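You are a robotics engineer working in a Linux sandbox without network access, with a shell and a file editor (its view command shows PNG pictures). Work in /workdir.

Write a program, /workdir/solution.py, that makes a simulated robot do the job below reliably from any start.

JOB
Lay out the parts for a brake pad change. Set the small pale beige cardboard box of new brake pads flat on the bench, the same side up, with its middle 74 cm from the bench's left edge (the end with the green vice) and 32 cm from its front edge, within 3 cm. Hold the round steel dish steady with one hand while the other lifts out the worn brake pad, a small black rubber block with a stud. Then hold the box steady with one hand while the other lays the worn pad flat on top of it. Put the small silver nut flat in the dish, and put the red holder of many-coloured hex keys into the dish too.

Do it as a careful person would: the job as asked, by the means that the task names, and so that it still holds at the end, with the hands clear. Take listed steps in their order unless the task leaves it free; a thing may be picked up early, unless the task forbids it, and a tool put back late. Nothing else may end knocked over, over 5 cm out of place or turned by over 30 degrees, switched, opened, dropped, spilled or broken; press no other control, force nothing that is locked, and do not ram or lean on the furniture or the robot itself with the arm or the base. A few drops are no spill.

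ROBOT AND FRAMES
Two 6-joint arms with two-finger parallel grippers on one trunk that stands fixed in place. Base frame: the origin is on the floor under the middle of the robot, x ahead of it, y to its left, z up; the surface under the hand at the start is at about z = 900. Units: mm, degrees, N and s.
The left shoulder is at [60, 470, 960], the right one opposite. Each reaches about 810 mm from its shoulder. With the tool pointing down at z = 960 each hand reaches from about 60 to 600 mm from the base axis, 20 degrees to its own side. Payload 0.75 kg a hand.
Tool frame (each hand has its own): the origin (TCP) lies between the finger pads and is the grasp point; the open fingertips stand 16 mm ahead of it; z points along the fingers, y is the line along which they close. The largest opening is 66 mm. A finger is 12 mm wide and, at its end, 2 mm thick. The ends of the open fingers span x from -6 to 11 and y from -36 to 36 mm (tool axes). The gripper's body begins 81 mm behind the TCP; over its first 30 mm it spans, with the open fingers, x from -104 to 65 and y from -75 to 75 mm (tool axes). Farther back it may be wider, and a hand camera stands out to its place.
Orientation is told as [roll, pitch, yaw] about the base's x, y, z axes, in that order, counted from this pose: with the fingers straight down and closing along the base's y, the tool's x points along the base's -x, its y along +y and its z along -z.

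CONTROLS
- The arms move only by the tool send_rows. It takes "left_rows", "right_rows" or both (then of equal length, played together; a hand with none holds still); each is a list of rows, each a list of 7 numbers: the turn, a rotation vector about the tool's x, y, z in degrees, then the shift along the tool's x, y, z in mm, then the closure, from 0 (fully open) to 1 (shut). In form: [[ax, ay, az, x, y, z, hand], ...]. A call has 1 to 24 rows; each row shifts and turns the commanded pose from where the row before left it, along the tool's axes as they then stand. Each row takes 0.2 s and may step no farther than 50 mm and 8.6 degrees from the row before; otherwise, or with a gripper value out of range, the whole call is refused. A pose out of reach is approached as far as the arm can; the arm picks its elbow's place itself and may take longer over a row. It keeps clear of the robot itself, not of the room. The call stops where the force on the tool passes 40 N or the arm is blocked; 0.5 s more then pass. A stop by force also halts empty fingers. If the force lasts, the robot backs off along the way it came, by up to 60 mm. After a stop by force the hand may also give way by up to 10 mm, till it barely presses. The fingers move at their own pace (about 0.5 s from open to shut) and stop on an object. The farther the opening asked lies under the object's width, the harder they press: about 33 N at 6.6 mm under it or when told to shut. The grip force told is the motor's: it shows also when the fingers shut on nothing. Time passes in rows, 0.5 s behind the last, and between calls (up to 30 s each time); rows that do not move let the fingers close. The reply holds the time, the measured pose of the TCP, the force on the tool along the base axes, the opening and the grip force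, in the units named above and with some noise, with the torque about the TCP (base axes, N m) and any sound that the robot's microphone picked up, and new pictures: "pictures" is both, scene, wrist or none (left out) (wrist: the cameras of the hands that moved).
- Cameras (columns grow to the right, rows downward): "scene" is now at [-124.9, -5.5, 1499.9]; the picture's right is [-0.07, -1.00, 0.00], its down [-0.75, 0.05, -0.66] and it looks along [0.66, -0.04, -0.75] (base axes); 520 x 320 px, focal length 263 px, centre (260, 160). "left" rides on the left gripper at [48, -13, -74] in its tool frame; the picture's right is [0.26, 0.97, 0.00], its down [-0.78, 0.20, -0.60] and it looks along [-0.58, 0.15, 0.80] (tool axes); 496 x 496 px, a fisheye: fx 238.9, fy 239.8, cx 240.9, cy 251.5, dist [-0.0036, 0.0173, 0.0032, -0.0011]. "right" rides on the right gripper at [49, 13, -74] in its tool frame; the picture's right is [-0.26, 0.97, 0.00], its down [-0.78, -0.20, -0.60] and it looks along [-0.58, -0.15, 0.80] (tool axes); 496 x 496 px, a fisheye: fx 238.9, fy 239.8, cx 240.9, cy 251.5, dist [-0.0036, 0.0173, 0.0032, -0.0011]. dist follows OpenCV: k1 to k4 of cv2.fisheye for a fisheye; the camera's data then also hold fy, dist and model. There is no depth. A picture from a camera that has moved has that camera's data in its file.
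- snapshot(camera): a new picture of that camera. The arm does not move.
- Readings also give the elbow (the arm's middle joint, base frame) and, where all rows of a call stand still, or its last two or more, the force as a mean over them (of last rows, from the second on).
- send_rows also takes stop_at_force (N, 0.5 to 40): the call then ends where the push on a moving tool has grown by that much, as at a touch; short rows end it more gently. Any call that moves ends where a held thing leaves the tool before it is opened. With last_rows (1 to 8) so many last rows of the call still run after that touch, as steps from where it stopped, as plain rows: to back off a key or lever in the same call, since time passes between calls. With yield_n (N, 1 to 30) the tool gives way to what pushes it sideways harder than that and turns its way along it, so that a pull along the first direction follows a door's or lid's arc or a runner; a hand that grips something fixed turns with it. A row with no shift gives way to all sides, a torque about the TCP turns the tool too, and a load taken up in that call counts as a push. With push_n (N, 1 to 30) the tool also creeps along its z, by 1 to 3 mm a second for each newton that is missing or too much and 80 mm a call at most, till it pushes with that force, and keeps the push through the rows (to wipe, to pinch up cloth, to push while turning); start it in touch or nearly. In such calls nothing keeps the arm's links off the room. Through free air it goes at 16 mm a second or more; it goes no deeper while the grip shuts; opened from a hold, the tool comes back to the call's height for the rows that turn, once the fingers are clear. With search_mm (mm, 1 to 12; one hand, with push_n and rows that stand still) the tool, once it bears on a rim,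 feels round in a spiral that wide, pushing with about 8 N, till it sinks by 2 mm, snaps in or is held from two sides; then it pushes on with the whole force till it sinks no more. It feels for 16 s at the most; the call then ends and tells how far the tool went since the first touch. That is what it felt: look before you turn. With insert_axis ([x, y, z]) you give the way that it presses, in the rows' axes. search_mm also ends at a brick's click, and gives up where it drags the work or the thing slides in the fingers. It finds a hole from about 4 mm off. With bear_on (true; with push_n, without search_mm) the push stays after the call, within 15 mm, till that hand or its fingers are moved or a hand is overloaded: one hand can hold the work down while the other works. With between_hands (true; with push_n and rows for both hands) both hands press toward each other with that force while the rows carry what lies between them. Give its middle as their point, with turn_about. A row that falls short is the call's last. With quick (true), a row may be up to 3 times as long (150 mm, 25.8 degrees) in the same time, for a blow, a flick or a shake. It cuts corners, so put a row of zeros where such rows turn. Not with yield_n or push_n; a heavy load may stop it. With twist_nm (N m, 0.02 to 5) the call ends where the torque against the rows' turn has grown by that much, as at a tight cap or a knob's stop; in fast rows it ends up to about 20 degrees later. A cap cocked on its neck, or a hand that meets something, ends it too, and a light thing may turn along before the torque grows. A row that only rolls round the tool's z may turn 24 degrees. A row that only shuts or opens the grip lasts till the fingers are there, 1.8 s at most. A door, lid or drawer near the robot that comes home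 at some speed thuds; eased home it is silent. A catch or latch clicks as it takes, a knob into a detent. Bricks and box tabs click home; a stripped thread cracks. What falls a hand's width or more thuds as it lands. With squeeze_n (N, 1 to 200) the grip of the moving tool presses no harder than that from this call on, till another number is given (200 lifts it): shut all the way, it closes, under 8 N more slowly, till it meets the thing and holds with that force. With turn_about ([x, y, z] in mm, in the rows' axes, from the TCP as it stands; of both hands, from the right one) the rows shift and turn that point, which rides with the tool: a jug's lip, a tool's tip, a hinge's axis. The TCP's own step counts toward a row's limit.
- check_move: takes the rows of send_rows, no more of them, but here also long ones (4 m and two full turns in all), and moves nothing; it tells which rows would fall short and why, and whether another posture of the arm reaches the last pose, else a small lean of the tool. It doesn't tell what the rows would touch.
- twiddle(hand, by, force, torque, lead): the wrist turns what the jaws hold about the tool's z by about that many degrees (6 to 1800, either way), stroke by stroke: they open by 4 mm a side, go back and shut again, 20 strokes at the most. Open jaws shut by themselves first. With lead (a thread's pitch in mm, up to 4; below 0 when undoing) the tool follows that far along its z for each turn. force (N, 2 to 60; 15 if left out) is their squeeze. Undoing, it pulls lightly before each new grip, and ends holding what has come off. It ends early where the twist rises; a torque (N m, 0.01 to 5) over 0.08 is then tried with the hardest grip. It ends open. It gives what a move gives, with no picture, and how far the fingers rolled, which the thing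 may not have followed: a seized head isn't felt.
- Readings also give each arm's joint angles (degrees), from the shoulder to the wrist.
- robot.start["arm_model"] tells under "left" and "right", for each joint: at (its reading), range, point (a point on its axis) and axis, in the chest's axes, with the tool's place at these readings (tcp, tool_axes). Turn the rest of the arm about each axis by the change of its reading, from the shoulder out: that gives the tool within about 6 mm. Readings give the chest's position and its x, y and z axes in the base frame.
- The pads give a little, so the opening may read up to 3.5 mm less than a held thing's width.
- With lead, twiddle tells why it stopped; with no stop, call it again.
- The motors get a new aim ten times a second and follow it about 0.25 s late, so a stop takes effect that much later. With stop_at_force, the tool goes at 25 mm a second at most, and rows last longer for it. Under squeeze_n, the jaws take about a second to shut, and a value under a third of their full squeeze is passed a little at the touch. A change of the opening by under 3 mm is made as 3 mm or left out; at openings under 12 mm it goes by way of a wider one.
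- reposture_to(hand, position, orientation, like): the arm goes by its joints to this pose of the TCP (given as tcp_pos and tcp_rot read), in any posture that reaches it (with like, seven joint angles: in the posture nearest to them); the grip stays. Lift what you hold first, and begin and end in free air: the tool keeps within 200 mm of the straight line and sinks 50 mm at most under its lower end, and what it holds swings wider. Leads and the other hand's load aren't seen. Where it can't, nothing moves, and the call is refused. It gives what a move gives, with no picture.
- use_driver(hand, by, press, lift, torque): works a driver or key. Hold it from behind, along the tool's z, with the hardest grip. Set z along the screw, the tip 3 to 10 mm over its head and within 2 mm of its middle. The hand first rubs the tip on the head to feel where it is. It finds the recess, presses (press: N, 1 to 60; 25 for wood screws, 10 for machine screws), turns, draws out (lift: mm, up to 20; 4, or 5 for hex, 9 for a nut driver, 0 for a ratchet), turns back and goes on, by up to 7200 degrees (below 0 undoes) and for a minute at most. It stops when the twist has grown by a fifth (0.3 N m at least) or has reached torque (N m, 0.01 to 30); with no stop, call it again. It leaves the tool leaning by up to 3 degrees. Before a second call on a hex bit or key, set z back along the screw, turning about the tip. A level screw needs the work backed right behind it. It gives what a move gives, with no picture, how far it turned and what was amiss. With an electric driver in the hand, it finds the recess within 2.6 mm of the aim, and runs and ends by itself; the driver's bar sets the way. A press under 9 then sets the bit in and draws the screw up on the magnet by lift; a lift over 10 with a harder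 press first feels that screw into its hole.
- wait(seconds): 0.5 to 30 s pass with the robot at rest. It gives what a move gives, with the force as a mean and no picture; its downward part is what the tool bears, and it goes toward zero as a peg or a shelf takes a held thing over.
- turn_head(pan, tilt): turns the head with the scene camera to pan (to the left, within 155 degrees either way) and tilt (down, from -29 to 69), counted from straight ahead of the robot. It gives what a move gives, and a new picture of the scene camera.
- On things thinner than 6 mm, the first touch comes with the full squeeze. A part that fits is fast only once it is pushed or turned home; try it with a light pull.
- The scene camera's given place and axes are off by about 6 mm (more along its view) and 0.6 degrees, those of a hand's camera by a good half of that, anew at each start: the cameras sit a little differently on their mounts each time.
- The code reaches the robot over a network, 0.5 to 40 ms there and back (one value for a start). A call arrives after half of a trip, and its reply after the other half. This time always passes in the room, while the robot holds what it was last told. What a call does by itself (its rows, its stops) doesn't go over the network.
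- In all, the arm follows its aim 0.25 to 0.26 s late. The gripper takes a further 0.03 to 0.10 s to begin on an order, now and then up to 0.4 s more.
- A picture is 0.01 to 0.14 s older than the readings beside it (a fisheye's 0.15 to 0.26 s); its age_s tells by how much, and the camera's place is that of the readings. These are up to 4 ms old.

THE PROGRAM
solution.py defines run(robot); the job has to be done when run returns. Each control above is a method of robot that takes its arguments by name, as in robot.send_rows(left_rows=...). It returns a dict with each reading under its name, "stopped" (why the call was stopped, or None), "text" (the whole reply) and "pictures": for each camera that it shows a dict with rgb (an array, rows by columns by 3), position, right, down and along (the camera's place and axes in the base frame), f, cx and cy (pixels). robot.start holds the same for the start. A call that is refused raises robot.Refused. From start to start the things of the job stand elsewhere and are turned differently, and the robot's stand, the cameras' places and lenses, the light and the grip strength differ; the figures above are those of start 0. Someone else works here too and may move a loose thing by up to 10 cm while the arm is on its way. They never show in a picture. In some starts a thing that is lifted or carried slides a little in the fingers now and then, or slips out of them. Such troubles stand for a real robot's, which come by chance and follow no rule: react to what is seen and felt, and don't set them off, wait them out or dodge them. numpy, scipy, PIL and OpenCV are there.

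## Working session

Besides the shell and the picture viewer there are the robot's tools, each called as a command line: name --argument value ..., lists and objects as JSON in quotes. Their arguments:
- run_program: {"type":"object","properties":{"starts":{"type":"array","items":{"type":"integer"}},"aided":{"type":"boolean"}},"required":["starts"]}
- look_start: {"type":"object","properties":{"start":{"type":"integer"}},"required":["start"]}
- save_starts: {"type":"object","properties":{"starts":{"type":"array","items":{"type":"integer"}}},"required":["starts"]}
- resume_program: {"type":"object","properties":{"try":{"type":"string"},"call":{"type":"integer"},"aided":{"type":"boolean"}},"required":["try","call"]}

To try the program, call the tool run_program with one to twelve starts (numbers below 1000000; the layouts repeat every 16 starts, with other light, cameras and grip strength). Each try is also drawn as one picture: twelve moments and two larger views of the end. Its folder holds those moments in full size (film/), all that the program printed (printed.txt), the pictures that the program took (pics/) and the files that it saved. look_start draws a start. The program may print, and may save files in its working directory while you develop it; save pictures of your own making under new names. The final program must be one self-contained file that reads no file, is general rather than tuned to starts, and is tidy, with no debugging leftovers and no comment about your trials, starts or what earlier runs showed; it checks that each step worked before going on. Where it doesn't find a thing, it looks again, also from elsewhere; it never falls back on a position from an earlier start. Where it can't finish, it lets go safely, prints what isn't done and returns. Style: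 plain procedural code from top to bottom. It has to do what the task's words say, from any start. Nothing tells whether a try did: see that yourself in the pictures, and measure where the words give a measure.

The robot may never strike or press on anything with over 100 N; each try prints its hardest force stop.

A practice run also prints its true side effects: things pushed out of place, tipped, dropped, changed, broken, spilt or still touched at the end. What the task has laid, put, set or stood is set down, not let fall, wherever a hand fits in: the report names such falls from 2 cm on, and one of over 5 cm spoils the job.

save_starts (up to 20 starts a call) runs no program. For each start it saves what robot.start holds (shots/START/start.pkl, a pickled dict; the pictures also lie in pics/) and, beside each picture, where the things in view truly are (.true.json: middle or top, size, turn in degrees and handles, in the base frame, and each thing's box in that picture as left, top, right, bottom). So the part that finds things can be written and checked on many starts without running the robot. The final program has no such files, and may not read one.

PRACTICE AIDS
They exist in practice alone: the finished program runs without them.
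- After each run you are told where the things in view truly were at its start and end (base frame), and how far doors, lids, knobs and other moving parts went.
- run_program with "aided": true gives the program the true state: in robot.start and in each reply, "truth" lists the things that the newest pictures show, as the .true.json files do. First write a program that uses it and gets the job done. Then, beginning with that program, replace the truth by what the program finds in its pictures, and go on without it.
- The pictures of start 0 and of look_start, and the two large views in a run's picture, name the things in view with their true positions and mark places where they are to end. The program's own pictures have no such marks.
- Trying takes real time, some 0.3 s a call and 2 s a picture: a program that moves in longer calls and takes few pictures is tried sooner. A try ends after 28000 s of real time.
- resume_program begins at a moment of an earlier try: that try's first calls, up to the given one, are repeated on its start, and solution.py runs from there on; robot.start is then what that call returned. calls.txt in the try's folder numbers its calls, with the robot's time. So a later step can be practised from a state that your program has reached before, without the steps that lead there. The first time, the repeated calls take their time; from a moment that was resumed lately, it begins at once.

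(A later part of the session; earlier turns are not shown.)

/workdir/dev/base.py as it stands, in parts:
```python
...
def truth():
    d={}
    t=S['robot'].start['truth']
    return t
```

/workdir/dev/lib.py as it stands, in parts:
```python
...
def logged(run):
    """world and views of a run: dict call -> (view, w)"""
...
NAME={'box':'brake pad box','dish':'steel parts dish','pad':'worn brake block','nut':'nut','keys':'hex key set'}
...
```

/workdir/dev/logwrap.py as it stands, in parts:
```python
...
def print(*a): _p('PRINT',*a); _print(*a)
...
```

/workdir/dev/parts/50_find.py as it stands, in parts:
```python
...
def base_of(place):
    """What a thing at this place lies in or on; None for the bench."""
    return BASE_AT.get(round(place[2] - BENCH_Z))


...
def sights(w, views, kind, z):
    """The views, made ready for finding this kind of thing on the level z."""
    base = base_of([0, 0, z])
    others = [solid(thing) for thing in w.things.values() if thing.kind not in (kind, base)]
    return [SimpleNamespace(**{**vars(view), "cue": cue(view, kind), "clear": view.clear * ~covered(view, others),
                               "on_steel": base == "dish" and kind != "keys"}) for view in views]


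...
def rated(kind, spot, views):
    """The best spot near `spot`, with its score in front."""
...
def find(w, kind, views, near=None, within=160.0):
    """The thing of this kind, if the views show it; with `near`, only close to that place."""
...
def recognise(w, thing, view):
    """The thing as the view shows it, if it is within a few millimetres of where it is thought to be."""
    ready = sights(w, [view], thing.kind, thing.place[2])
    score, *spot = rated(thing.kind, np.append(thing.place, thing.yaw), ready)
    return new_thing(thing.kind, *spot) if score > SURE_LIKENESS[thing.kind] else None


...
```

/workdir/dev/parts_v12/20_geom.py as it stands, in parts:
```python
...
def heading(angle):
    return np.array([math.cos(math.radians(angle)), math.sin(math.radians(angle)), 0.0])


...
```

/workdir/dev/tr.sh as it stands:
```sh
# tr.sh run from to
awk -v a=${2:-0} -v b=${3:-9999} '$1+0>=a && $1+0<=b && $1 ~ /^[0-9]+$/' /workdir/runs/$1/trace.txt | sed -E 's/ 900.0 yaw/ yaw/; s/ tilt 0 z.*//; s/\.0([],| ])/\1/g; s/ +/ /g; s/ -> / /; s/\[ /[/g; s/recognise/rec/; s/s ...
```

```bash
cd /workdir/dev; W=170 sh tr.sh 015_start8 52 130 | grep -v 'settle 1 calls' | head -90
```

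```text
 53 open left 34: 33.7 force 0 
 55 look left off [-3.6 6.1 -1.2] [2.1 2.7 1.2] tip [404. -42.4 986.2] 
 55 rec 0.86 dish 414.4 -121.9 yaw 0 | true [420, -120] yaw -90.0
 59 settle 4 calls miss [-0.7 -0.6 1.3] stretch 585 
 61 look left NL off [-3.6 6.1 -1.2] [2.1 2.7 1.2] tip [401.6 -54.6 958.1] 
 61 rec 0.89 dish 414.6 -118.8 yaw -0 | true [420, -120] yaw -90.0
 64 settle 3 calls miss [0.4 -0.2 -0.8] stretch 576 
 65 drive touch miss [0.4 -0. -0.5] F [3.7, -5.2, 5.8] 
 66 open left 0: 2.7 force 7.8 
 66 close_in pad right cost 59.8 [413.7 -132.8 916.9] az 91 tilt 32 tw -269 offset 14 open 30
 69 open right 30: 30 force 0.1 
 71 look right NL off [-4.3 0.9 5.4] [-1.6 -1.3 -1.7] tip [417.1 -132.2 972.4] 
 71 rec 0.47 no pad 413.5 -118.8 914 yaw 90.6 | true [398, -122] yaw -98 tilt 2 z [914, 926] 
 71 find pad [97. 97. 97.] pad 379.4 -118.7 914 yaw 83.2 | true [398, -122] yaw -98 tilt 2 z [914, 926] 
 71 close_in False 
 75 open left 34: 33.7 force 0 
 76 close_in dish left cost 114.4 [402.6 -50.9 931. ] az -80 tilt 22 tw 10 offset open 34.0
 80 look left off [-1. 6.1 -3.5] [-2.8 -1.2 0.6] tip [406.1 -46.2 991.6] 
 80 rec 0.92 dish 414 -122.4 yaw -0 | true [417, -119] yaw -93.0
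 83 look left off [-0.5 3.8 -4. ] [-3. -0.8 1.3] tip [402.3 -56.1 953.4] 
 83 rec 0.95 dish 413.9 -122.5 yaw -0 | true [417, -119] yaw -93.0
 85 drive touch miss [0. 0.2 1.8] F [10.3, -12.5, -1] 
 86 open left 0: 2.9 force 8.8 
 86 close_in pad right cost 158.5 [381.3 -100.6 916.3] az 83 tilt 23 tw 83 offset -22 open 22
 89 open right 22: 22 force 0.1 
 91 look right off [-3. 0.9 5.4] [0.3 -2.2 -1.4] tip [383.7 -101.2 972.8] 
 91 rec 0.99 pad 385.1 -124.2 914 yaw 81.4 | true [398, -125] yaw -98.0
 93 settle 2 calls miss [-0.6 1.3 2.1] stretch 463 
 95 look right NL off [-3. 0.9 5.4] [0.3 -2.2 -1.4] tip [388. -101. 940.3] 
 95 rec 0.99 pad 384.7 -124.8 914 yaw 81.8 | true [398, -125] yaw -98 tilt 1 z [914, 925] 
 101 settle 6 calls miss [0.2 2.1 3.1] stretch 456 
 102 drive touch miss [1.9 3.1 7.6] F [0.9, 8.7, 17.9] 
 103 open right 0: 11.1 force 32.8 
 103 carry [488. -209.6 920.3] az 50 tilt 23 tw 50
 103 low_legs [(14, 58)] 
 105 settle 2 calls miss [-0.1 0.5 2.3] stretch 471 
 106 carry width 10.9 tip [490.9 -215.1 953.1] 
 107 open left 34: 34.1 force 0.2 
 108 close_in box left cost 15 [532. -4.8 914.2] az -52 tilt 45 tw -52 offset open 66.0
 110 open left 66: 66 force 0 
 112 look left off [-2.8 -0.3 -6.3] [-0.7 2.4 2.4] tip [528.3 -8.8 974.8] 
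 112 rec 0.99 box 556.5 -35.6 yaw 128.3 | true [559, -37] yaw -52.0
 115 look left off [-4.1 -1.9 -6.6] [-0. 2.4 2.9] tip [529.4 -7.2 944. ] 
 115 rec 0.98 box 556.3 -35.6 yaw 128 | true [559, -37] yaw -52.0
 117 settle 2 calls miss [-1.1 0.3 0.2] stretch 532 
 118 drive touch miss [-0.3 0.2 -0.5] F [-3.4, 1.8, 4.6] 
 119 open left 0: 49.1 force 9.7 
 119 set_down pad
 119 carry [571.3 -26.2 954.9] az 75 tilt 47 tw 75
 119 low_legs [(19, 50)] 
 119 settle 0 calls miss [0. 0. -1.9] stretch 472 
 120 carry width 10.8 tip [571.9 -27. 969.1] 
 122 look right NL off [-3. 0.9 5.4] [0.3 -2.2 -1.4] tip [571.9 -26.9 969.3] 
 122 rec 0.79 box 555 -34.2 yaw 127.9 | true [560, -37] yaw -51.0
 125 settle 3 calls miss [0.8 0.9 2. ] stretch 576 
 125 settle 0 calls miss [0.8 0.9 2. ] stretch 576 
 126 drive touch miss [0.9 0. 5.1] F [26.2, 16.2, 2.6] 
 127 open right 22: 21.8 force 0.1 
 129 open left 66: 66 force 0.2 
 130 free_hands 2 
 130 relocate pad
```

```bash
cd /workdir/dev; W=150 sh tr.sh 015_start3 76 221 | grep -v 'settle [012] calls' | grep -v 'look ' | head -100
```

```text
 76 open right 0: 11.1 force 33.2 
 76 carry [413.4 -150.3 921.1] az 50 tilt 35 tw 50
 76 low_legs [(12, 58)] 
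 79 carry width 10.9 tip [408.1 -148.3 963. ] 
 80 open left 34: 34.1 force 0.1 
 81 close_in box left cost 0.5 [549.4 95.7 914. ] az -74 tilt 41 tw -74 offset open 66.0
 83 open left 66: 66 force 0.1 
 85 rec 0.46 no box 560.2 57.2 yaw 105.6 | true [558, -15] yaw -74.0
 85 find box [96. 96. 62.] box 562.3 -14.5 yaw 105.9 | true [558, -15] yaw -74.0
 85 close_in False 
 86 close_in box left cost 0.4 [551.3 23.9 914.2] az -74 tilt 45 tw -74 offset open 66.0
 89 rec 0.98 box 562.1 -14.4 yaw 105.7 | true [558, -15] yaw -74.0
 92 rec 0.97 box 563.5 -15.7 yaw 105.6 | true [558, -15] yaw -74.0
 94 drive touch miss [-0.1 0.1 -4.1] F [7, -3.7, 3.9] 
 95 open left 0: 49.2 force 10.2 
 95 set_down pad
 95 carry [562.8 -43.3 940.4] az 70 tilt 39 tw 70
 95 low_legs [(17, 58)] 
 96 carry width 10.8 tip [559.3 -37.8 955.3] 
 98 rec 0.73 box 561.8 -12.7 yaw 107.2 | true [558, -15] yaw -74.0
 100 drive touch miss [0.7 0.3 5.1] F [14.7, 9.8, 0.1] 
 101 open right 22: 21.8 force 0.1 
 103 open left 66: 66 force 0.1 
 104 free_hands 2 
 104 relocate pad
 105 open right 66: 65.9 force 0 
 107 rec 0.95 pad 564.5 -32.4 932 yaw 70.8 | true [570, -36] yaw -110.0
 107 lies_right ('pad', True) 
 107 close_in nut left cost 3 [295. 96.6 902.5] az -60 tilt 30 tw -60 offset 0 open 36
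 110 open left 36: 36 force 0.1 
 112 rec 0.95 nut 297.1 95.2 yaw -0 | true [294, 96] yaw 53.0
 115 rec 0.92 nut 297.6 96 yaw 0 | true [294, 96] yaw 53.0
 118 drive touch miss [0.6 -0.2 2.8] F [-2.3, 4.3, 11.7] 
 119 open left 0: 15.3 force 32.5 
 119 set_down nut
 119 carry [442.9 -55.1 916.5] az -60 tilt 30 tw -60
 119 low_legs [(6, 18), (14, 58)] 
 123 carry width 15.3 tip [445.2 -53.9 959.6] 
 125 rec 0.15 no dish 422.4 -19.5 yaw 0 | true [417, -20] yaw -93.0
 125 find dish [44. 33. 32.] None 
 129 drive touch miss [0.3 -2.2 6.1] F [4.7, -4.4, 10.7] 
 130 open left 33: 33 force 0.1 
 131 relocate nut
 132 open left 66: 66 force 0.1 
 134 rec 0.98 nut 444 -57.1 914 yaw 0 | true [440, -57] yaw 60.0
 134 lies_right ('nut', True) 
 134 close_in keys right cost 5.8 [514. -131.2 910.2] az -1 tilt 15 tw -1 offset 0 open 58
 137 open right 58: 57.9 force 0.1 
 139 rec 0.88 keys 514.7 -130.3 yaw 0.1 | true [510, -130] yaw 0.0
 143 settle 4 calls miss [0.5 -0.8 1.1] stretch 560 
 145 rec 0.90 keys 514.2 -130 yaw 0.4 | true [510, -130] yaw 0.0
 148 drive touch miss [0.4 -0.5 -0.7] F [19.7, 16.1, 1.4] 
 149 open right 0: 35.4 force 32.7 
 149 set_down keys
 149 carry [422.4 -19.5 924.2] az 0 tilt 15 tw 0
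 149 low_legs [(14, 58)] 
 150 !! STOP send_rows stopped in row 7 (right hand): the held thing left the tool; the commanded pose is now the measured one
 150 PRINT The keys slipped out of the right hand.
 151 open right 52: 52.5 force 0 
 152 relocate keys
 153 open right 66: 66 force 0 
 155 rec 0.84 keys 516 -131 yaw 2.5 | true [508, -131] yaw 2.0
 155 lies_right ('keys', False) 
 155 lies_right ('keys', False) 
 155 close_in keys right cost 5.5 [516. -131. 910.2] az 2 tilt 15 tw 2 offset 0 open 58
 157 open right 58: 58 force 0 
 159 rec 0.84 keys 516.2 -131 yaw 2.3 | true [508, -131] yaw 2.0
 163 rec 0.89 keys 512.6 -131 yaw 2.3 | true [508, -131] yaw 2.0
 166 drive touch miss [0.7 -1.4 -1.5] F [2.7, 4.4, 5.6] 
 167 open right 0: 35.4 force 33.2 
 167 set_down keys
 167 carry [422.4 -19.5 924.2] az 0 tilt 15 tw 0
 167 low_legs [(14, 58)] 
 169 carry width 35.4 tip [423.3 -18.4 961.7] 
 171 rec 0.99 dish 419.5 -21.2 yaw 0 | true [417, -21] yaw -93.0
 176 drive touch miss [2.2 0.5 3.7] F [-11.7, -18, 0.1] 
 177 open right 52: 52.4 force 0.1 
 178 relocate keys
 179 open right 66: 66 force 0.1 
 181 rec 0.88 keys 421.3 -20.2 914 yaw -0.7 | true [418, -20] yaw 0.0
 181 lies_right ('keys', True) 
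 181 inspect 
 185 rec 0.72 no dish 419.5 -21.2 yaw 0 | true [417, -21] yaw -93.0
 185 find dish [87. 45. 32.] dish 420.8 -21 yaw 0 | true [417, -21] yaw -93.0
 185 rec 0.83 box 561.6 -14.2 yaw 106.4 | true [558, -15] yaw -74.0
 185 rec 0.51 no keys 422.7 -20 914 yaw -0.7 | true [418, -20] yaw 0.0
 185 find keys [59. 24. 19.] keys 420.7 -19 914 yaw 1.3 | true [418, -20] yaw 0.0
 185 rec 0.98 pad 564.8 -32.3 932 yaw 70.4 | true [570, -36] yaw -110.0
 185 rec 0.95 nut 443.6 -58.4 914 yaw -0 | true [440, -57] yaw 60.0
 185 lies_right ('box', False) 
 185 lies_right ('pad', True) 
 185 lies_right ('nut', True) 
 185 lies_right ('keys', True) 
 185 inspect ['box'] (4s)
 185 lies_right ('box', False) 
 185 close_in box left cost 6.6 [555.9 5. 914.2] az -74 tilt 45 tw -74 offset 20 open 66
 188 rec 0.97 box 560.5 -14.9 yaw 106.4 | true [558, -15] yaw -74.0
 191 settle 3 calls miss [1.2 -0.2 1.3] stretch 573 
 193 rec 0.88 box 565.1 -16.7 yaw 108.5 | true [558, -15] yaw -74.0
 196 settle 3 calls miss [1.1 -0.2 -1.7] stretch 567 
```

```bash
cd /workdir/dev; cat parts/40_vision.py
```

```text
# ---------------------------------------------------------------- cameras

def new_view(picture):
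    u, _, vt = np.linalg.svd(np.column_stack([picture["right"], picture["down"], picture["along"]]))
    rgb = picture["rgb"].astype(np.float32)
    red, green, blue = cv2.split(blur(rgb, 1.0) + 4)
    return SimpleNamespace(
        rgb=rgb, pose=pose(u @ vt, picture["position"]), bend=picture.get("dist"),
        focal=np.array([picture["f"], picture.get("fy", picture["f"])]),
        centre=np.array([picture["cx"], picture["cy"]]),
        wood=(red > 70) & (red > 1.12 * blue) & (green > 0.55 * red) & (green > 1.02 * blue),
        clear=np.ones(rgb.shape[:2], np.float32))


def blur(image, sigma):
    return cv2.GaussianBlur(np.asarray(image, np.float32), (0, 0), sigma)


def bent(view, angle):
    """The fisheye's ratio of picture radius to ray angle."""
    return 1 + angle**2 * np.polyval(view.bend[::-1], angle**2)


def project(view, points):
    local = (np.asarray(points, float) - view.pose[:3, 3]) @ view.pose[:3, :3]
    if view.bend is None:
        scale = 1 / np.maximum(local[..., 2], 1e-3)
    else:
        radius = np.hypot(local[..., 0], local[..., 1]) + 1e-9
        angle = np.minimum(np.arctan2(radius, local[..., 2]), 1.6)
        scale = angle * bent(view, angle) / radius
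    return view.centre + view.focal * local[..., :2] * scale[..., None]


def on_bench(camera, rays):
    """Where the rays of a camera with this pose meet the bench top."""
    rays = rays @ camera[:3, :3].T
    return camera[:2, 3] + rays[:, :2] * (BENCH_Z - camera[2, 3]) / rays[:, 2:]


def sample(image, pixels, outside="constant"):
    return map_coordinates(image, [pixels[..., 1], pixels[..., 0]], order=1, mode=outside)


def nudged(camera, by):
    return pose(Rotation.from_rotvec(by[3:], degrees=True).as_matrix() @ camera[:3, :3], camera[:3, 3] + by[:3])


def polish(cost, start, steps):
    """The nearest minimum of `cost`."""
    simplex = np.vstack([start, start + np.diag(steps)])
    return minimize(cost, start, method="Nelder-Mead", options=dict(initial_simplex=simplex, xatol=0.05, fatol=1e9)).x


def grid(*axes):
    return np.stack(np.meshgrid(*axes, indexing="ij"), axis=-1).reshape(-1, len(axes))


def camera_mount(hand, picture):
    """The camera's pose on the tool, from where the open fingertips show in its picture."""
    view = new_view(picture)
    view.pose = np.linalg.inv(hand.reading) @ view.pose
    points, ways = [], []
    for side in (1, -1):
        for start, end in FINGERTIP_EDGES * [1, side, 1]:
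            points += [start + part * (end - start) for part in np.linspace(0.15, 0.85, 7)]
            ways += [side * (end - start) / np.linalg.norm(end - start)] * 7
    points, ways = np.array(points), np.array(ways)
    light = blur(np.minimum(view.rgb[..., 0], 170), 1.0)

    def contrast(shift, gap):
        at = project(view, points - shift[..., None, :])
        along = project(view, points + ways - shift[..., None, :]) - at
        out = gap * along[..., ::-1] * [1, -1] / np.linalg.norm(along, axis=-1, keepdims=True)
        return (sample(light, at + out) - sample(light, at - out)).mean(axis=-1)

    shifts = grid(*[np.arange(-10.5, 10.6, 1.5)] * 3)
    shift = polish(lambda shift: -contrast(shift, 1.5), shifts[np.argmax(contrast(shifts, 3.5))], [1, 1, 1])
    return shifted(view.pose, shift)


def covered(view, clouds):
    """Mask of the pixels that these convex clouds of points take up."""
    mask = np.zeros(view.rgb.shape[:2], np.uint8)
    for cloud in clouds:
        corners = cloud[ConvexHull(cloud).simplices]
        points = np.concatenate([corners * part + np.roll(corners, 1, axis=1) * (1 - part) for part in (0, 0.3, 0.7)])
        points = points[(points - view.pose[:3, 3]) @ view.pose[:3, 2] > 0]
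        if len(points):
            cv2.fillConvexPoly(mask, cv2.convexHull(np.int32(project(view, points))), 1)
    return cv2.dilate(mask, np.ones((5, 5), np.uint8)) > 0


def unhidden(w, hand, view):
    """Mask of the pixels that are taken up neither by the lens's rim nor by the robot or its load."""
    clouds = []
    for each in w.hands.values():
        T = true_pose(each)
        clouds += [apply(T, (FINGER + [0, each.width / 2, 0]) * [1, side, 1]) for side in (1, -1)]
        if each.load:
            clouds.append(apply(T, each.load.body))
        if each is not hand:
            clouds += [apply(T, grid(*block)) for block in GRIPPER_BLOCKS]
            arm, girth = [apply(T, [0, 0, -WRIST_TO_TCP]), each.elbow, SHOULDER[each.name]], grid(*[(-38, 38)] * 3)
            clouds += [np.concatenate([start + girth, end + girth]) for start, end in zip(arm, arm[1:])]
    lens = cv2.circle(np.zeros(view.rgb.shape[:2], np.float32), tuple(view.centre.astype(int)), 253, 1, -1)
    return lens * ~covered(view, clouds)


# ---------------------------------------------------------------- the map of the bench

@functools.lru_cache(16)
def map_points(z=BENCH_Z, thinning=1):
    xs, ys = (MAP_CORNER[k] + MAP_STEP * np.arange((thinning - 1) / 2, MAP_SHAPE[k], thinning) for k in (0, 1))
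    return grid(xs, ys, [z]).reshape(len(xs), len(ys), 3)


def from_above(view, images, z=BENCH_Z):
    """The view's `images` laid on the level z, and how sharp each cell is (1 at 1 mm a pixel)."""
    points = map_points(z, 4)
    sharp = (view.pose[2, 3] - z) * view.focal[0] / ((points - view.pose[:3, 3])**2).sum(axis=-1)
    pixels, sharp = (cv2.resize(np.float32(each), MAP_SHAPE[::-1]) for each in (project(view, points), sharp))
    laid = [cv2.remap(np.asarray(image, np.float32), pixels, None, cv2.INTER_LINEAR) for image in (*images, view.clear)]
    return *laid[:-1], laid[-1] * sharp


def grain_of(view):
    """The wood's grain seen from above, free of shading, and how much each cell counts."""
    light = np.log(view.rgb.mean(axis=2) + 20)
    light = blur(light, max(0.3, 0.5 * MAP_STEP * view.focal[0] / (view.pose[2, 3] - BENCH_Z)))
    light, wood, sharp = from_above(view, [light, cv2.erode(view.wood.astype(np.uint8), np.ones((5, 5), np.uint8))])
    known = (wood > 0.99) & (sharp > (0.11 if view.bend is None else 0.25))
    fine, broad = (blur(light * known, mm / MAP_STEP) / (blur(known, mm / MAP_STEP) + 1e-4) for mm in (2, 9))
    return np.clip((fine - broad) * known, -0.08, 0.08), known * sharp**3


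def blend(layers):
    weight = sum(weight for _, weight in layers)
    return sum(image * weight for image, weight in layers) / (weight + 1e-9), weight


def match_grain(view, seen, other, reach):
    """Rays of `view` through patches of its grain `seen`, and where these lie in the grain `other`."""
    half, reach = round(24 / MAP_STEP), round(reach / MAP_STEP)
    cover = [cv2.blur((weight > 0).astype(np.float32), (2 * half + 1,) * 2) for _, weight in (seen, other)]
    padded = np.pad(other[0], reach)
    pairs = []
    for i, j in np.argwhere(((cover[0] > 0.85) & (cover[1] > 0.7))[half:-half:13, half:-half:13]) * 13 + half:
        patch = seen[0][i - half:i + half + 1, j - half:j + half + 1]
        around = padded[i - half:i + half + 1 + 2 * reach, j - half:j + half + 1 + 2 * reach]
        likeness = cv2.matchTemplate(around, patch, cv2.TM_CCOEFF_NORMED)
        _, best, _, (b, a) = cv2.minMaxLoc(likeness)
        if best > 0.45 and 0 < min(a, b) and max(a, b) < 2 * reach:
            rest = [(low - high) / (2 * (low + high - 2 * best) - 1e-9)
                    for low, _, high in (likeness[a - 1:a + 2, b], likeness[a, b - 1:b + 2])]
            pairs.append([[i, j], [i + a - reach + rest[0], j + b - reach + rest[1]]])
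    places = MAP_CORNER + MAP_STEP * np.reshape(pairs, (-1, 2, 2))
    return rays_to(view, places[:, 0]), places[:, 1]


def rays_to(view, places):
    local = (np.column_stack([places, np.full(len(places), BENCH_Z)]) - view.pose[:3, 3]) @ view.pose[:3, :3]
    return local / np.linalg.norm(local, axis=1, keepdims=True)


def locate(view, grain, reaches):
    """Correct the view's pose by the map. False, and no change, if the two do not match."""
    guess, by = view.pose, np.zeros(6)
    for reach in reaches:
        rays, places = match_grain(view, grain_of(view), grain, reach)

        def errors(by):
            return np.append(on_bench(nudged(guess, by), rays) - places, by / [15, 15, 15, 6, 6, 6])

        for scale in (10, 3, 1):
            by = least_squares(errors, by, loss="cauchy", f_scale=min(scale, reach / 4)).x
        view.pose = nudged(guess, by)
    agreeing = (np.linalg.norm(on_bench(view.pose, rays) - places, axis=1) < 2).sum()
    if agreeing < max(15, 0.4 * len(rays)):
        view.pose = guess
    return view.pose is not guess


def adjust(views, told):
    """Bring the views into line with each other and, on the whole, with their `told` poses."""
    grains = [grain_of(view) for view in views]
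    ties = []
    for a, b in itertools.combinations(range(len(views)), 2):
        rays, places = match_grain(views[a], grains[a], grains[b], 9)
        rays, places = (each[::len(rays) // 80 + 1] for each in (rays, places))
        sharp = min(1.0, 330 / max(views[k].pose[2, 3] - BENCH_Z for k in (a, b)))
        ties.append((a, rays, b, rays_to(views[b], places), sharp))
    doubts = [[6, 6, 6, 0.6, 0.6, 0.6] if view.bend is None else [8, 8, 8, 4, 4, 4] for view in views]

    def errors(by):
        cameras = [nudged(view.pose, each) for view, each in zip(views, by.reshape(-1, 6))]
        size = np.mean([camera[2, 3] - BENCH_Z for camera in cameras]) / np.mean([T[2, 3] - BENCH_Z for T in told])
        gaps = np.concatenate([(on_bench(cameras[a], rays) - on_bench(cameras[b], others)).ravel() * sharp / size
                               for a, rays, b, others, sharp in ties])
        strays = [np.append(C[:3, 3] - T[:3, 3], Rotation.from_matrix(C[:3, :3] @ T[:3, :3].T).as_rotvec(degrees=True))
                  for C, T in zip(cameras, told)]
        return np.append(np.sign(gaps) * np.sqrt(np.log1p(gaps**2)), np.divide(strays, doubts))

    by = least_squares(errors, np.zeros(6 * len(views)), max_nfev=15).x
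    for view, each in zip(views, by.reshape(-1, 6)):
        view.pose = nudged(view.pose, each)


def map_bench(head_views, hand_views):
    """Give the views their true poses, and hand back those for which that worked."""
    told = {id(view): view.pose for view in head_views + hand_views}
    first = grain_of(head_views[0])
    head_views = head_views[:1] + [view for view in head_views[1:] if locate(view, first, (24, 9))]
    rough = blend([grain_of(view) for view in head_views])
    hand_views = [view for view in hand_views if locate(view, rough, (54, 15, 9))]
    adjust(head_views + hand_views, [told[id(view)] for view in head_views + hand_views])
    return head_views, hand_views


def find_edge(views, angles):
    """The bench's edge whose outward normal is one of `angles`: that angle, and its offset along the normal."""
    wood, weight = blend([(wood, sharp * (sharp > 0.25))
                          for wood, sharp in (from_above(view, [view.wood]) for view in views)])
    points, wood = map_points()[weight > 0], wood[weight > 0]
    found = []
    for angle in angles:
        far = points @ heading(angle)
        cell = ((far - far.min()) / 2).astype(int)
        count = np.bincount(cell)
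        share = np.bincount(cell, wood) / (count + 1e-9)
        drop = (share[:-4] - share[4:]) * np.minimum(count[:-4], count[4:])
        step = np.convolve(drop, [1, 2, 3, 2, 1], "same") / 9
        found.append((step.max(), angle, far.min() + 2 * np.argmax(step) + 5))
    strength, angle, offset = max(found)
    if strength < 30:
        raise Trouble("The bench's edges do not show.")
    return angle, offset
```

```bash
cd /workdir/dev; cat parts/50_find.py; cat logwrap.py
```

```text
# ---------------------------------------------------------------- finding the things

def new_thing(kind, x, y, z, yaw):
    """A thing of this kind, with the middle of its underside at x, y, z."""
    return SimpleNamespace(kind=kind, pose=pose(turn("z", yaw), [x, y, z]), place=np.array([x, y, z]), yaw=yaw)


def base_of(place):
    """What a thing at this place lies in or on; None for the bench."""
    return BASE_AT.get(round(place[2] - BENCH_Z))


def tints(view):
    """Log brightness, and how much greener and bluer each pixel is than wood that is as bright."""
    red, green, blue = cv2.split(np.log(blur(view.rgb, 0.8) + 6).astype(float))
    bench = view.wood & (view.clear > 0)
    levels = red[bench][::9]
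    found = [red]
    for tint in (green - red, blue - red):
        usual = np.ones(len(levels), bool)
        for _ in range(4):
            curve = np.polyfit(levels[usual], tint[bench][::9][usual], 2)
            off = abs(tint[bench][::9] - np.polyval(curve, levels))
            usual = off < 3 * np.median(off)
        found.append(tint - np.polyval(curve, np.clip(red, *np.percentile(levels, [1, 99.9]))))
    return found


def cue(view, kind):
    """A picture in which this kind of thing is brighter, by 1 or more, than what lies around it."""
    light, green, blue = view.tints
    if kind == "box":
        return np.clip(np.minimum(green, 0.45 - np.maximum(green, 0.6 * abs(blue))) / 0.05, -0.5, 4)
    if kind == "keys":
        return np.clip((-green - 0.15) / 0.2, 0, 4)
    if kind == "pad":
        return (blur(light, 25) - light) / 0.3
    return blue / 0.1


def solid(thing):
    """The corners of the thing, with a small margin."""
    corners = footprint(thing.kind)[::4 if thing.kind == "dish" else 1] * 1.05
    return apply(thing.pose, np.concatenate([corners, corners + [0, 0, SIZE[thing.kind][2]]]))


def sights(w, views, kind, z):
    """The views, made ready for finding this kind of thing on the level z."""
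    base = base_of([0, 0, z])
    others = [solid(thing) for thing in w.things.values() if thing.kind not in (kind, base)]
    return [SimpleNamespace(**{**vars(view), "cue": cue(view, kind), "clear": view.clear * ~covered(view, others),
                               "on_steel": base == "dish" and kind != "keys"}) for view in views]


def footprint(kind):
    length, width, _ = SIZE[kind]
    if kind in ROUND:
        return np.array([heading(angle) for angle in range(0, 360, 6 if kind == "dish" else 20)]) * length / 2
    return np.array([[1, 1, 0], [-1, 1, 0], [-1, -1, 0], [1, -1, 0]]) * [length, width, 0] / 2


def outlines(kind, spots, eye):
    """Points around the silhouette that the thing shows to `eye`, for each x, y, z, yaw of `spots`.

    The dish's wall mirrors the bench, so only its rim counts.
    """
    corners, (length, _, height) = footprint(kind), SIZE[kind]
    axes = turn("z", spots[:, 3:]).reshape(-1, 3, 3)
    start = np.einsum("hij,nj->hni", axes, corners * [0.82 if kind == "keys" else 1, 1, 1]) + spots[:, None, :3]
    side = np.roll(start, -1, axis=1) - start
    sides_show = kind not in ("dish", "hole")
    rise = np.where((np.cross(side, eye - start)[..., 2] < 0) & sides_show, 0.0, height)[..., None] * [0, 0, 1]
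    pieces = [(start + rise, side, np.linalg.norm(side[0], axis=1))]
    if kind == "keys":
        pieces = [(pieces[0][0][:, ::2], side[:, ::2], pieces[0][2][::2]), cheek_ends(spots, axes, eye)]
    elif sides_show:
        before = np.roll(rise, 1, axis=1)
        pieces.append((start + before, rise - before, np.full(len(corners), height / (2 if kind == "nut" else 1))))
    points, ways = [], []
    for first, way, spans in pieces:
        counts = np.maximum(1, np.round(2 * spans / math.sqrt(length))).astype(int)
        which = np.repeat(np.arange(len(counts)), counts)
        parts = np.concatenate([np.arange(count) + 0.5 for count in counts])
        ways.append(way[:, which] / counts[which, None])
        points.append(first[:, which] + ways[-1] * parts[:, None])
    return np.concatenate(points, axis=1), np.concatenate(ways, axis=1)


def cheek_ends(spots, axes, eye):
    """The key holder is open between its two cheeks: pieces of outline across their round ends."""
    length, width, height = SIZE["keys"]
    ends, sides = grid([1, -1], [1, -1]).T[..., None]
    along, across, up = axes[:, None, :, 0], axes[:, None, :, 1], np.array([0, 0, 1])
    hubs = spots[:, None, :3] + ends * along * (length - height) / 2 + sides * across * (width / 2 - 2.2) + up * height / 2
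    ahead, above = ((eye - hubs) * along).sum(axis=-1, keepdims=True), (eye - hubs)[..., 2:]
    grazed = np.arctan2(above, ahead) - ends * np.arccos(np.minimum(1, height / 2 / np.hypot(ahead, above)))
    way = ends * across * 20
    return hubs + height / 2 * (np.cos(grazed) * along + np.sin(grazed) * up) - way / 2, way, np.ones(4)


def contrast(kind, view, inside, outside):
    """How much the cue steps up from the pixels `outside` to those `inside`. On smooth steel any sharp step counts."""
    def step(image):
        return sample(image, inside) - sample(image, outside)

    if kind == "hole":
        return np.tanh(-step(view.tints[0]) / 0.15)
    if kind == "dish":
        light, green, blue = (step(tint) for tint in view.tints)
        return np.tanh(np.maximum(-light / 0.3, 0) + abs(green) / 0.15 + np.maximum(blue / 0.1, 0) - 0.35)
    if view.on_steel:
        steps = [step(tint) / usual for tint, usual in zip(view.tints, EDGE_TINTS)]
        return np.tanh(0.2 * step(view.cue) + np.linalg.norm(steps, axis=0) - 0.3)
    return np.tanh(step(view.cue))


def likeness(kind, spots, views, gap):
    """How well the silhouette stands out, from -1 to 1, at each of `spots`; `gap` mm to each side are compared."""
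    total, weight, whole = 0.0, 0.0, 0.0
    for view in views:
        points, ways = outlines(kind, spots, view.pose[:3, 3])
        at = project(view, points)
        along = project(view, points + ways) - at
        span = np.linalg.norm(along, axis=-1) + 1e-9
        pixel = view.focal[0] / np.linalg.norm(points - view.pose[:3, 3], axis=-1)
        out = along[..., ::-1] * [-1, 1] * (np.maximum(gap * pixel, 1.3) / span)[..., None]
        seen = span * pixel**2 * sample(view.clear, at + out) * sample(view.clear, at - out)
        total += (seen * contrast(kind, view, at - out, at + out)).sum(axis=1)
        weight += seen.sum(axis=1)
        whole = np.maximum(whole, (span * pixel**2).sum(axis=1))
    score = total / np.maximum(weight, 0.6 * whole)
    return (score + likeness("hole", spots, views, gap)) / 2 if kind == "nut" else score


def likely_spots(kind, views, z, allowed):
    """Rough places and turns at which the cues, seen from above, have the thing's outline."""
    length, _, height = SIZE[kind]
    level, soft = (z + height, 1.0) if kind in ROUND else (z + 0.7 * height, 0.1 * height)
    half = round(0.6 * length / MAP_STEP) + 2
    window = tuple(slice(max(0, cells.min() - half), cells.max() + half) for cells in np.nonzero(allowed))
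    layers = []
    for view in views:
        image, sharp = (each[window] for each in from_above(view, [view.cue], level))
        if kind == "keys":
            image = cv2.morphologyEx(image, cv2.MORPH_CLOSE, cv2.getStructuringElement(cv2.MORPH_ELLIPSE, (29, 29)))
        slope = np.array(np.gradient(blur(image, soft))) * 2.5 * soft
        slope *= cv2.erode(np.uint8(sharp > 0.2), np.ones((5, 5))) / np.sqrt(1 + (slope**2).sum(axis=0))
        layers.append((slope, sharp**3))
    slope, _ = blend(layers)
    inflow = -np.float32(np.gradient(slope[0], axis=0) + np.gradient(slope[1], axis=1))
    best, best_yaw = np.zeros_like(inflow), np.zeros_like(inflow)
    for yaw in [0] if kind in ROUND else range(0, 180, 10):
        corners = (footprint(kind) @ turn("z", yaw).T)[:, 1::-1] / MAP_STEP + half
        inside = cv2.fillConvexPoly(np.zeros((2 * half + 1,) * 2, np.float32), np.int32(corners.round()), 1)
        fits = cv2.filter2D(inflow, -1, inside) * allowed[window]
        best_yaw[fits > best] = yaw
        best = np.maximum(best, fits)
    peaks = (best > 0) & (best == cv2.dilate(best, np.ones((15, 15))))
    spots = np.column_stack([map_points(z)[window][peaks], best_yaw[peaks]])[np.argsort(-best[peaks])]
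    if kind == "nut":
        return sorted(spots[:25], key=lambda spot: -stands_alone(spot, views))[:10]
    return spots[:5]


def likely_spots_in(dish, kind, views):
    """The same on the dish's floor, by trying every place and turn."""
    length = SIZE[kind][0]
    steps = np.arange(-DISH_FLOOR_RADIUS, DISH_FLOOR_RADIUS, 2.0 if kind == "nut" else 3.0)
    spots = grid(steps, steps, [DISH_FLOOR], [0] if kind == "nut" else np.arange(0, 180, 10))
    ends = length / 2 * np.column_stack([np.cos(np.radians(spots[:, 3])), np.sin(np.radians(spots[:, 3]))])
    if kind == "nut":
        farthest = np.linalg.norm(spots[:, :2], axis=1) + length / 2
    else:
        farthest = np.maximum(*(np.linalg.norm(spots[:, :2] + way * ends, axis=1) for way in (1, -1)))
    spots = spots[farthest < DISH_FLOOR_RADIUS + 3] + np.append(dish.place, 0)
    return spots[np.argsort(-likeness(kind, spots, views, 2.0))[:4]]


def fit(kind, spot, views):
    """The spot near `spot`, on its level, at which the silhouette stands out best."""
    def best_of(spots, gap):
        return spots[np.argmax(likeness(kind, spots, views, gap))]

    def polished(spot, gap):
        flat = polish(lambda at: -likeness(kind, np.insert(at, 2, spot[2])[None], views, gap)[0],
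                      spot[[0, 1, 3]], [gap + 1, gap + 1, 5])
        return np.insert(flat, 2, spot[2])

    step = 1.5 if kind in ROUND else SIZE[kind][2] / 6
    around = np.arange(-3, 4) * step
    spot = best_of(spot + grid(around, around, [0], [0] if kind in ROUND else [-10, -5, 0, 5, 10]), max(step, 2))
    if step > 2:
        spot = polished(spot, 2.5)
        spot = best_of(spot + np.outer(np.arange(-36, 37), np.append(heading(spot[3]), 0)), 1.5)
    return polished(spot, 0.8) * [1, 1, 1, kind not in ROUND]


def stands_alone(spot, views):
    """From 0 to 1: how far a nut at this spot has wood around it, and is not part of something long."""
    ring = np.array([heading(angle) for angle in range(0, 360, 15)])
    top = spot[:3] + [0, 0, SIZE["nut"][2]]
    marks, weights = [], []
    for view in views:
        _, green, blue = view.tints
        face, beside = project(view, top + 6.3 * ring), project(view, top + 17.0 * ring - [0, 0, 4])
        bare = np.mean((abs(sample(green, beside)) < 0.12) & (abs(sample(blue, beside)) < 0.22))
        grey = sample(blue, beside) / max(sample(blue, face).mean(), 0.05)
        through = max(np.minimum(grey, np.roll(grey, steps)).max() for steps in (10, 11, 12))
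        marks.append(np.clip([(bare / 0.7)**2, (0.75 - through) / 0.35], 0, 1).prod())
        seen = sample(view.clear, beside).mean() * sample(view.clear, face).mean()
        weights.append(seen / np.linalg.norm(top - view.pose[:3, 3])**4 + 1e-20)
    return np.average(marks, weights=weights)


def rated(kind, spot, views):
    """The best spot near `spot`, with its score in front."""
    spot = fit(kind, spot, views)
    score = likeness(kind, spot[None], views, 1.5)[0]
    if views[0].on_steel:
        score *= abs(score)
    elif kind == "nut":
        score *= stands_alone(spot, views)
    return score, *spot


def ground(w, points):
    """The level on which a small thing at these places would lie."""
    dish, box = w.things.get("dish"), w.things.get("box")
    level = np.full(points.shape[:-1], BENCH_Z)
    if dish:
        level += DISH_FLOOR * (np.linalg.norm(points[..., :2] - dish.place[:2], axis=-1) < SIZE["dish"][0] / 2 - 8)
    if box:
        level += SIZE["box"][2] * (distance_to(box, points * [1, 1, 0] + [0, 0, box.place[2] + 1]) < 0)
    return level


def find(w, kind, views, near=None, within=160.0):
    """The thing of this kind, if the views show it; with `near`, only close to that place."""
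    def allowed(points):
        fits = (points @ w.inward > w.front + 8) & (points[..., 0] < WORK_DEPTH) & (abs(points[..., 1]) < 560)
        if kind not in BASE_AT.values():
            fits &= ground(w, points) == points[..., 2]
        return fits if near is None else fits & (np.linalg.norm(points[..., :2] - near[:2], axis=-1) < within)

    found = []
    for rise in LEVELS[kind] if kind in w.anywhere else LEVELS[kind][:1]:
        cells = allowed(map_points(BENCH_Z + rise))
        if cells.any():
            ready = sights(w, views, kind, BENCH_Z + rise)
            if ready[0].on_steel:
                spots = likely_spots_in(w.things["dish"], kind, ready)
            else:
                spots = likely_spots(kind, ready, BENCH_Z + rise, cells)
            found += [rated(kind, spot, ready) for spot in spots]
    w.found = sorted(found, reverse=True)
    score, *spot = max((each for each in found if allowed(np.array(each[1:4]))), default=(0,))
    return new_thing(kind, *spot) if score > LEAST_LIKENESS[kind] else None


def recognise(w, thing, view):
    """The thing as the view shows it, if it is within a few millimetres of where it is thought to be."""
    ready = sights(w, [view], thing.kind, thing.place[2])
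    score, *spot = rated(thing.kind, np.append(thing.place, thing.yaw), ready)
    return new_thing(thing.kind, *spot) if score > SURE_LIKENESS[thing.kind] else None


def without_things(view, things):
    """Keep the things out of what counts as the bench's grain in this view."""
    view.wood &= ~covered(view, [solid(thing) for thing in things])


import pickle as _pickle, time as _time, traceback as _tb
np.set_printoptions(suppress=True,linewidth=200,precision=1)
_NAME={'box':'brake pad box','dish':'steel parts dish','pad':'worn brake block','nut':'nut','keys':'hex key set'}
_out=open('trace.txt','w'); _depth=[0]; _L=[None]; _truth={}; _views=[]
_print=print
def _p(*a): _print(f'{len(_L[0].log)-1:4d}','  '*_depth[0],*a,file=_out,flush=True)
class _Log:
    def __init__(s,robot):
        s._r=robot; s.start=robot.start; s.Refused=robot.Refused; s.log=[('start',{},robot.start)]
    def __getattr__(s,n):
        f=getattr(s._r,n)
        def g(**kw):
            r=f(**kw); s.log.append((n,kw,r))
            if r.get('pictures') and r.get('truth'):
                _truth.clear()
                for t in r['truth']: _truth[t['name']]=t
            if r.get('stopped'): _p('!! STOP',n,r['stopped'][:200])
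            for l in r['text'].split('\n'):
                if 'as far as' in l or 'sound' in l or 'heard' in l: _p('!!',l[:260])
            return r
        return g
def _desc(t):
    if t is None: return 'None'
    s='%s %.1f %.1f %.1f yaw %.1f'%(t.kind,*t.place,t.yaw); q=_truth.get(_NAME[t.kind])
    if q: s+=' | true %s yaw %s tilt %s z %s'%(q['centre'][:2],q['yaw'],q.get('tilt'),q.get('foot_top_z'))
    return s
def _tip(T):
    z=T[:3,2]; return '%s az %.0f tilt %.0f tw %.0f'%(apply(T,TIP),math.degrees(math.atan2(z[1],z[0])),math.degrees(math.acos(-z[2])),bearing([0,0],T[:2,1])-90)
def _wrap(name,pre=None,post=None):
    if name not in globals(): return
    f=globals()[name]
    def g(*a,**k):
        if pre: _p(name,pre(*a,**k)); _depth[0]+=1
        n=len(_L[0].log); t=_time.process_time()
        try: r=f(*a,**k)
        finally:
            if pre: _depth[0]-=1
        if post:
            s=post(r,len(_L[0].log)-n,*a,**k); t=_time.process_time()-t
            if s is not None: _p(name,'->',s,'(%.0fs)'%t if t>2.5 else '')
        return r
    globals()[name]=g
_sc=[0]
_wrap('rated',None,lambda r,n,*a:_sc.__setitem__(0,r[0]))
_wrap('recognise',None,lambda r,n,w,t,*a:'%.2f %s'%(_sc[0],_desc(r) if r else 'no '+_desc(t)))
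_wrap('find',None,lambda r,n,w,kind,*a,**k:'%s %s %s'%(kind,np.round([x[0]*100 for x in w.found[:3]]),_desc(r)))
_loc=[0]
_wrap('locate',None,lambda r,n,*a:_loc.__setitem__(0,r))
def _looked(v,n,w,h):
    _views.append((len(_L[0].log)-1,h.name,v.pose,h.mount,h.width,dict(w.things),dict(_truth),{k:SimpleNamespace(name=k,reading=x.reading,off_axes=x.off_axes,off_place=x.off_place,width=x.width,elbow=x.elbow,load=x.load and SimpleNamespace(kind=x.load.kind,grip=x.load.grip,body=x.load.body)) for k,x in w.hands.items()}))
    return '%s %s off %s %s tip %s'%(h.name,'' if _loc[0] else 'NOT LOCATED',h.off_place,Rotation.from_matrix(h.off_axes).as_rotvec(degrees=True),apply(true_pose(h),TIP))
_wrap('look',None,_looked)
_wrap('settle',None,lambda r,n,w,h,T,*a:'%s%d calls miss %s stretch %.0f'%('' if r else 'FAILED ',n,miss(h,T),stretch(h.name,T)))
_wrap('drive',None,lambda r,n,w,h,path,*a,**k:'touch miss %s F %s'%(miss(h,path[-1]),_L[0].log[-1][2][h.name+'_contact_force']) if k.get('touching') else None)
_wrap('set_opening',None,lambda r,n,w,h,width,*a:'%s %.0f: %.1f force %s'%(h.name,width,h.width,_L[0].log[-1][2].get(h.name+'_grip_force')) if n else None)

_wrap('low_legs',None,lambda r,n,w,h,*a:[(len(l),round(apply(l[0],h.load.body)[:,2].min()-900)) for l in r])
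_wrap('inspect',lambda w:'',lambda r,n,w:r)
_wrap('free_hands',None,lambda r,n,w:n or None)
_wrap('carry',lambda w,h,T:_tip(T),lambda r,n,w,h,T:'width %.1f tip %s'%(h.width,apply(true_pose(h),TIP)))
_wrap('map_bench',None,lambda r,n,*a:'%d %d'%(len(r[0]),len(r[1])))
_wrap('find_edge',None,lambda r,n,*a:np.array(r))
_wrap('survey',lambda w:'',lambda r,n,w:'goal %s'%w.goal)
_wrap('close_in',lambda w,p:'%s %s cost %.1f %s offset %s open %s'%(p.kind,p.hand.name,p.cost,_tip(w.things[p.kind].pose@p.grip),getattr(p,'offset',''),p.opening),lambda r,n,*a:None if r else 'False')
_wrap('set_down',lambda w,h,*a:h.load.kind)

_wrap('search',lambda w,k,*a:k)
_wrap('relocate',lambda w,h,k,*a:k)
_wrap('lies_right',None,lambda r,n,w,k,*a:None if r==(n<0) and k not in w.anywhere else (k,bool(r)))
_moves=[]; _drive=drive
def drive(w,h,path,*a,**k):
    q0=joints(h.name,h.reading); c0=joints(h.name,h.command); lag={s:v.copy() for s,v in h.lag.items()}
    r=_drive(w,h,path,*a,**k)
    _moves.append(dict(call=len(_L[0].log)-1,hand=h.name,q0=q0,c0=c0,path=[joints(h.name,as_read(h,T)) for T in path],q=joints(h.name,h.reading),c=joints(h.name,h.command),lag=lag,ok=r,touch=k.get('touching'),load=h.load and h.load.kind,miss=miss(h,path[-1])))
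    return r
_pics=[]
_wrap('hand_picture',None,lambda v,n,w,h:_pics.append((len(_L[0].log)-1,h.name,v,h.mount,h.width,dict(_truth))) if w.grain is None else None)
_w=[None]
_wrap('take_all_readings',None,lambda r,n,w,*a:_w.__setitem__(0,w))
def print(*a): _p('PRINT',*a); _print(*a)
_run=run
def run(robot):
    L=_L[0]=_Log(robot)
    try: _run(L)
    except Exception as e: _p(_tb.format_exc()); print('CRASH',repr(e)[:100])
    finally:
        _pickle.dump(L.log,open('log.pkl','wb'))
        w=_w[0]; _pickle.dump((_views,getattr(w,'grain',None),getattr(w,'inward',None),getattr(w,'front',None)),open('views.pkl','wb'))
        _pickle.dump([(c,n,v.pose,m,wd,t) for c,n,v,m,wd,t in _pics],open('survey.pkl','wb')); _pickle.dump(_moves,open('moves.pkl','wb')); _out.close()
```

```bash
cd /workdir/dev; cat > k2.py <<'E'
import sys,glob,os,time
from lib import *
for d in sorted(glob.glob('/workdir/runs/01[45]*')):
    run=os.path.basename(d)
    V=logged(run)
    for call,(v,w,h) in V.items():
        if h.name!='right' or h.width>31 or h.load or 'pad' not in w.things or base_of(w.things['pad'].place)!='dish': continue
        old=w.things['dish']; t0=time.time()
        ready=sights(w,[v],'dish',900); sc,*spot=rated('dish',np.append(old.place,0),ready)
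        f=find(w,'dish',[v],old.place); fs=w.found[0][0]
        p=recognise(w,w.things['pad'],v) or find(w,'pad',[v],w.things['pad'].place)
        td=w.truth.get(NAME['dish']); tp=w.truth.get(NAME['pad'])
        s=''
        if td and tp and p:
            c=np.array(tp['centre'][:2])+10*heading(tp['yaw'])[:2]*0
            st=heading(tp['yaw']+90)[:2]*10
            s='true rel %s'%(np.array(td['centre'][:2])-(c-st))
            s+=' old rel %s rec rel %s'%((old.place-p.place)[:2],np.array(spot[:2])-p.place[:2])
        print(run,call,'rec %.2f find %.2f'%(sc,fs),s,'%.1fs'%(time.time()-t0))
E
python3 k2.py
```

```text
014_start1 85 rec 0.98 find 0.98 true rel [0.98 0.3 ] old rel [ 3.44 -0.42] rec rel [0.33 1.05] 1.8s
014_start1 88 rec 1.00 find 1.00 true rel [0.98 0.3 ] old rel [ 3.22 -2.19] rec rel [3.03 0.39] 1.2s
014_start2 65 rec 0.98 find 0.98 true rel [-0.   -0.17] old rel [ 4.23 -0.1 ] rec rel [0.45 2.31] 0.9s
014_start2 68 rec 0.99 find 0.99 true rel [-0.   -0.17] old rel [ 3.82 -0.47] rec rel [0.83 3.26] 0.9s
015_start10 74 rec 0.99 find 0.99 true rel [ 3.88 -0.56] old rel [ 7.77 -0.45] rec rel [3.63 0.07] 4.2s
015_start10 90 rec 0.91 find 0.97 true rel [1.   1.17] old rel [-5.6   0.79] rec rel [-0.64  4.22] 4.3s
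015_start10 106 rec 0.99 find 0.99 true rel [-2.15  0.74] old rel [-5.5 -1.1] rec rel [-1.77  1.85] 1.0s
015_start10 124 rec 0.95 find 0.95 true rel [-2.07  1.22] old rel [ 0.54 -1.17] rec rel [-1.42  1.64] 1.0s
015_start10 127 rec 0.99 find 0.99 true rel [-2.07  1.22] old rel [ 1.07 -2.86] rec rel [0.26 2.96] 1.1s
015_start11 65 rec 1.00 find 1.00 true rel [1.98 0.3 ] old rel [-1.4   0.71] rec rel [ 2.26 -0.46] 1.3s
015_start11 68 rec 1.00 find 1.00 true rel [1.98 0.3 ] old rel [-1.54  0.23] rec rel [ 1.69 -0.84] 1.1s
015_start3 65 rec 0.94 find 0.94 true rel [-0.   -0.17] old rel [-1.81 -5.53] rec rel [ 0.8  -4.29] 1.0s
015_start3 68 rec 0.98 find 0.98 true rel [-0.01  0.48] old rel [-0.85 -9.71] rec rel [-0.19 -4.96] 0.9s
015_start4 64 rec 0.99 find 0.99 true rel [0. 0.] old rel [ 0.51 -1.88] rec rel [ 0.15 -0.33] 1.1s
015_start4 67 rec 1.00 find 1.00 true rel [0. 0.] old rel [ 0.7  -0.74] rec rel [-0.18  1.13] 1.1s
015_start6 64 rec 0.91 find 0.96 true rel [-0.    0.17] old rel [ 0.28 -1.21] rec rel [0.88 1.38] 1.0s
015_start6 67 rec 0.99 find 0.97 true rel [-0.    0.17] old rel [-1.12 -2.48] rec rel [0.04 2.  ] 1.0s
015_start7 64 rec 0.96 find 0.96 true rel [-0.01 -0.65] old rel [-8.74 -8.76] rec rel [-2.9  -2.22] 1.2s
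015_start7 82 rec 0.93 find 0.91 true rel [-3.15 -0.26] old rel [-13.84 -12.61] rec rel [-7.33 -8.41] 1.1s
015_start7 88 rec 0.93 find 0.95 true rel [-4.15 -0.26] old rel [-13.7   -7.97] rec rel [-9.36 -4.79] 0.9s
015_start8 71 rec 0.97 find 0.97 true rel [28.9   1.61] old rel [35.19 -0.09] rec rel [29.78  0.71] 3.2s
015_start8 91 rec 0.72 find 0.58 true rel [28.9   1.61] old rel [28.74  1.64] rec rel [30.11  5.33] 0.7s
015_start8 95 rec 0.70 find 0.73 true rel [28.9   1.61] old rel [29.16  2.28] rec rel [28.96  7.23] 0.7s
015_start9 64 rec 0.99 find 0.99 true rel [-0.   -0.17] old rel [ 1.14 -0.72] rec rel [0.31 0.1 ] 0.8s
015_start9 67 rec 1.00 find 1.00 true rel [-0.   -0.17] old rel [0.92 0.24] rec rel [2.41 1.57] 0.7s
```

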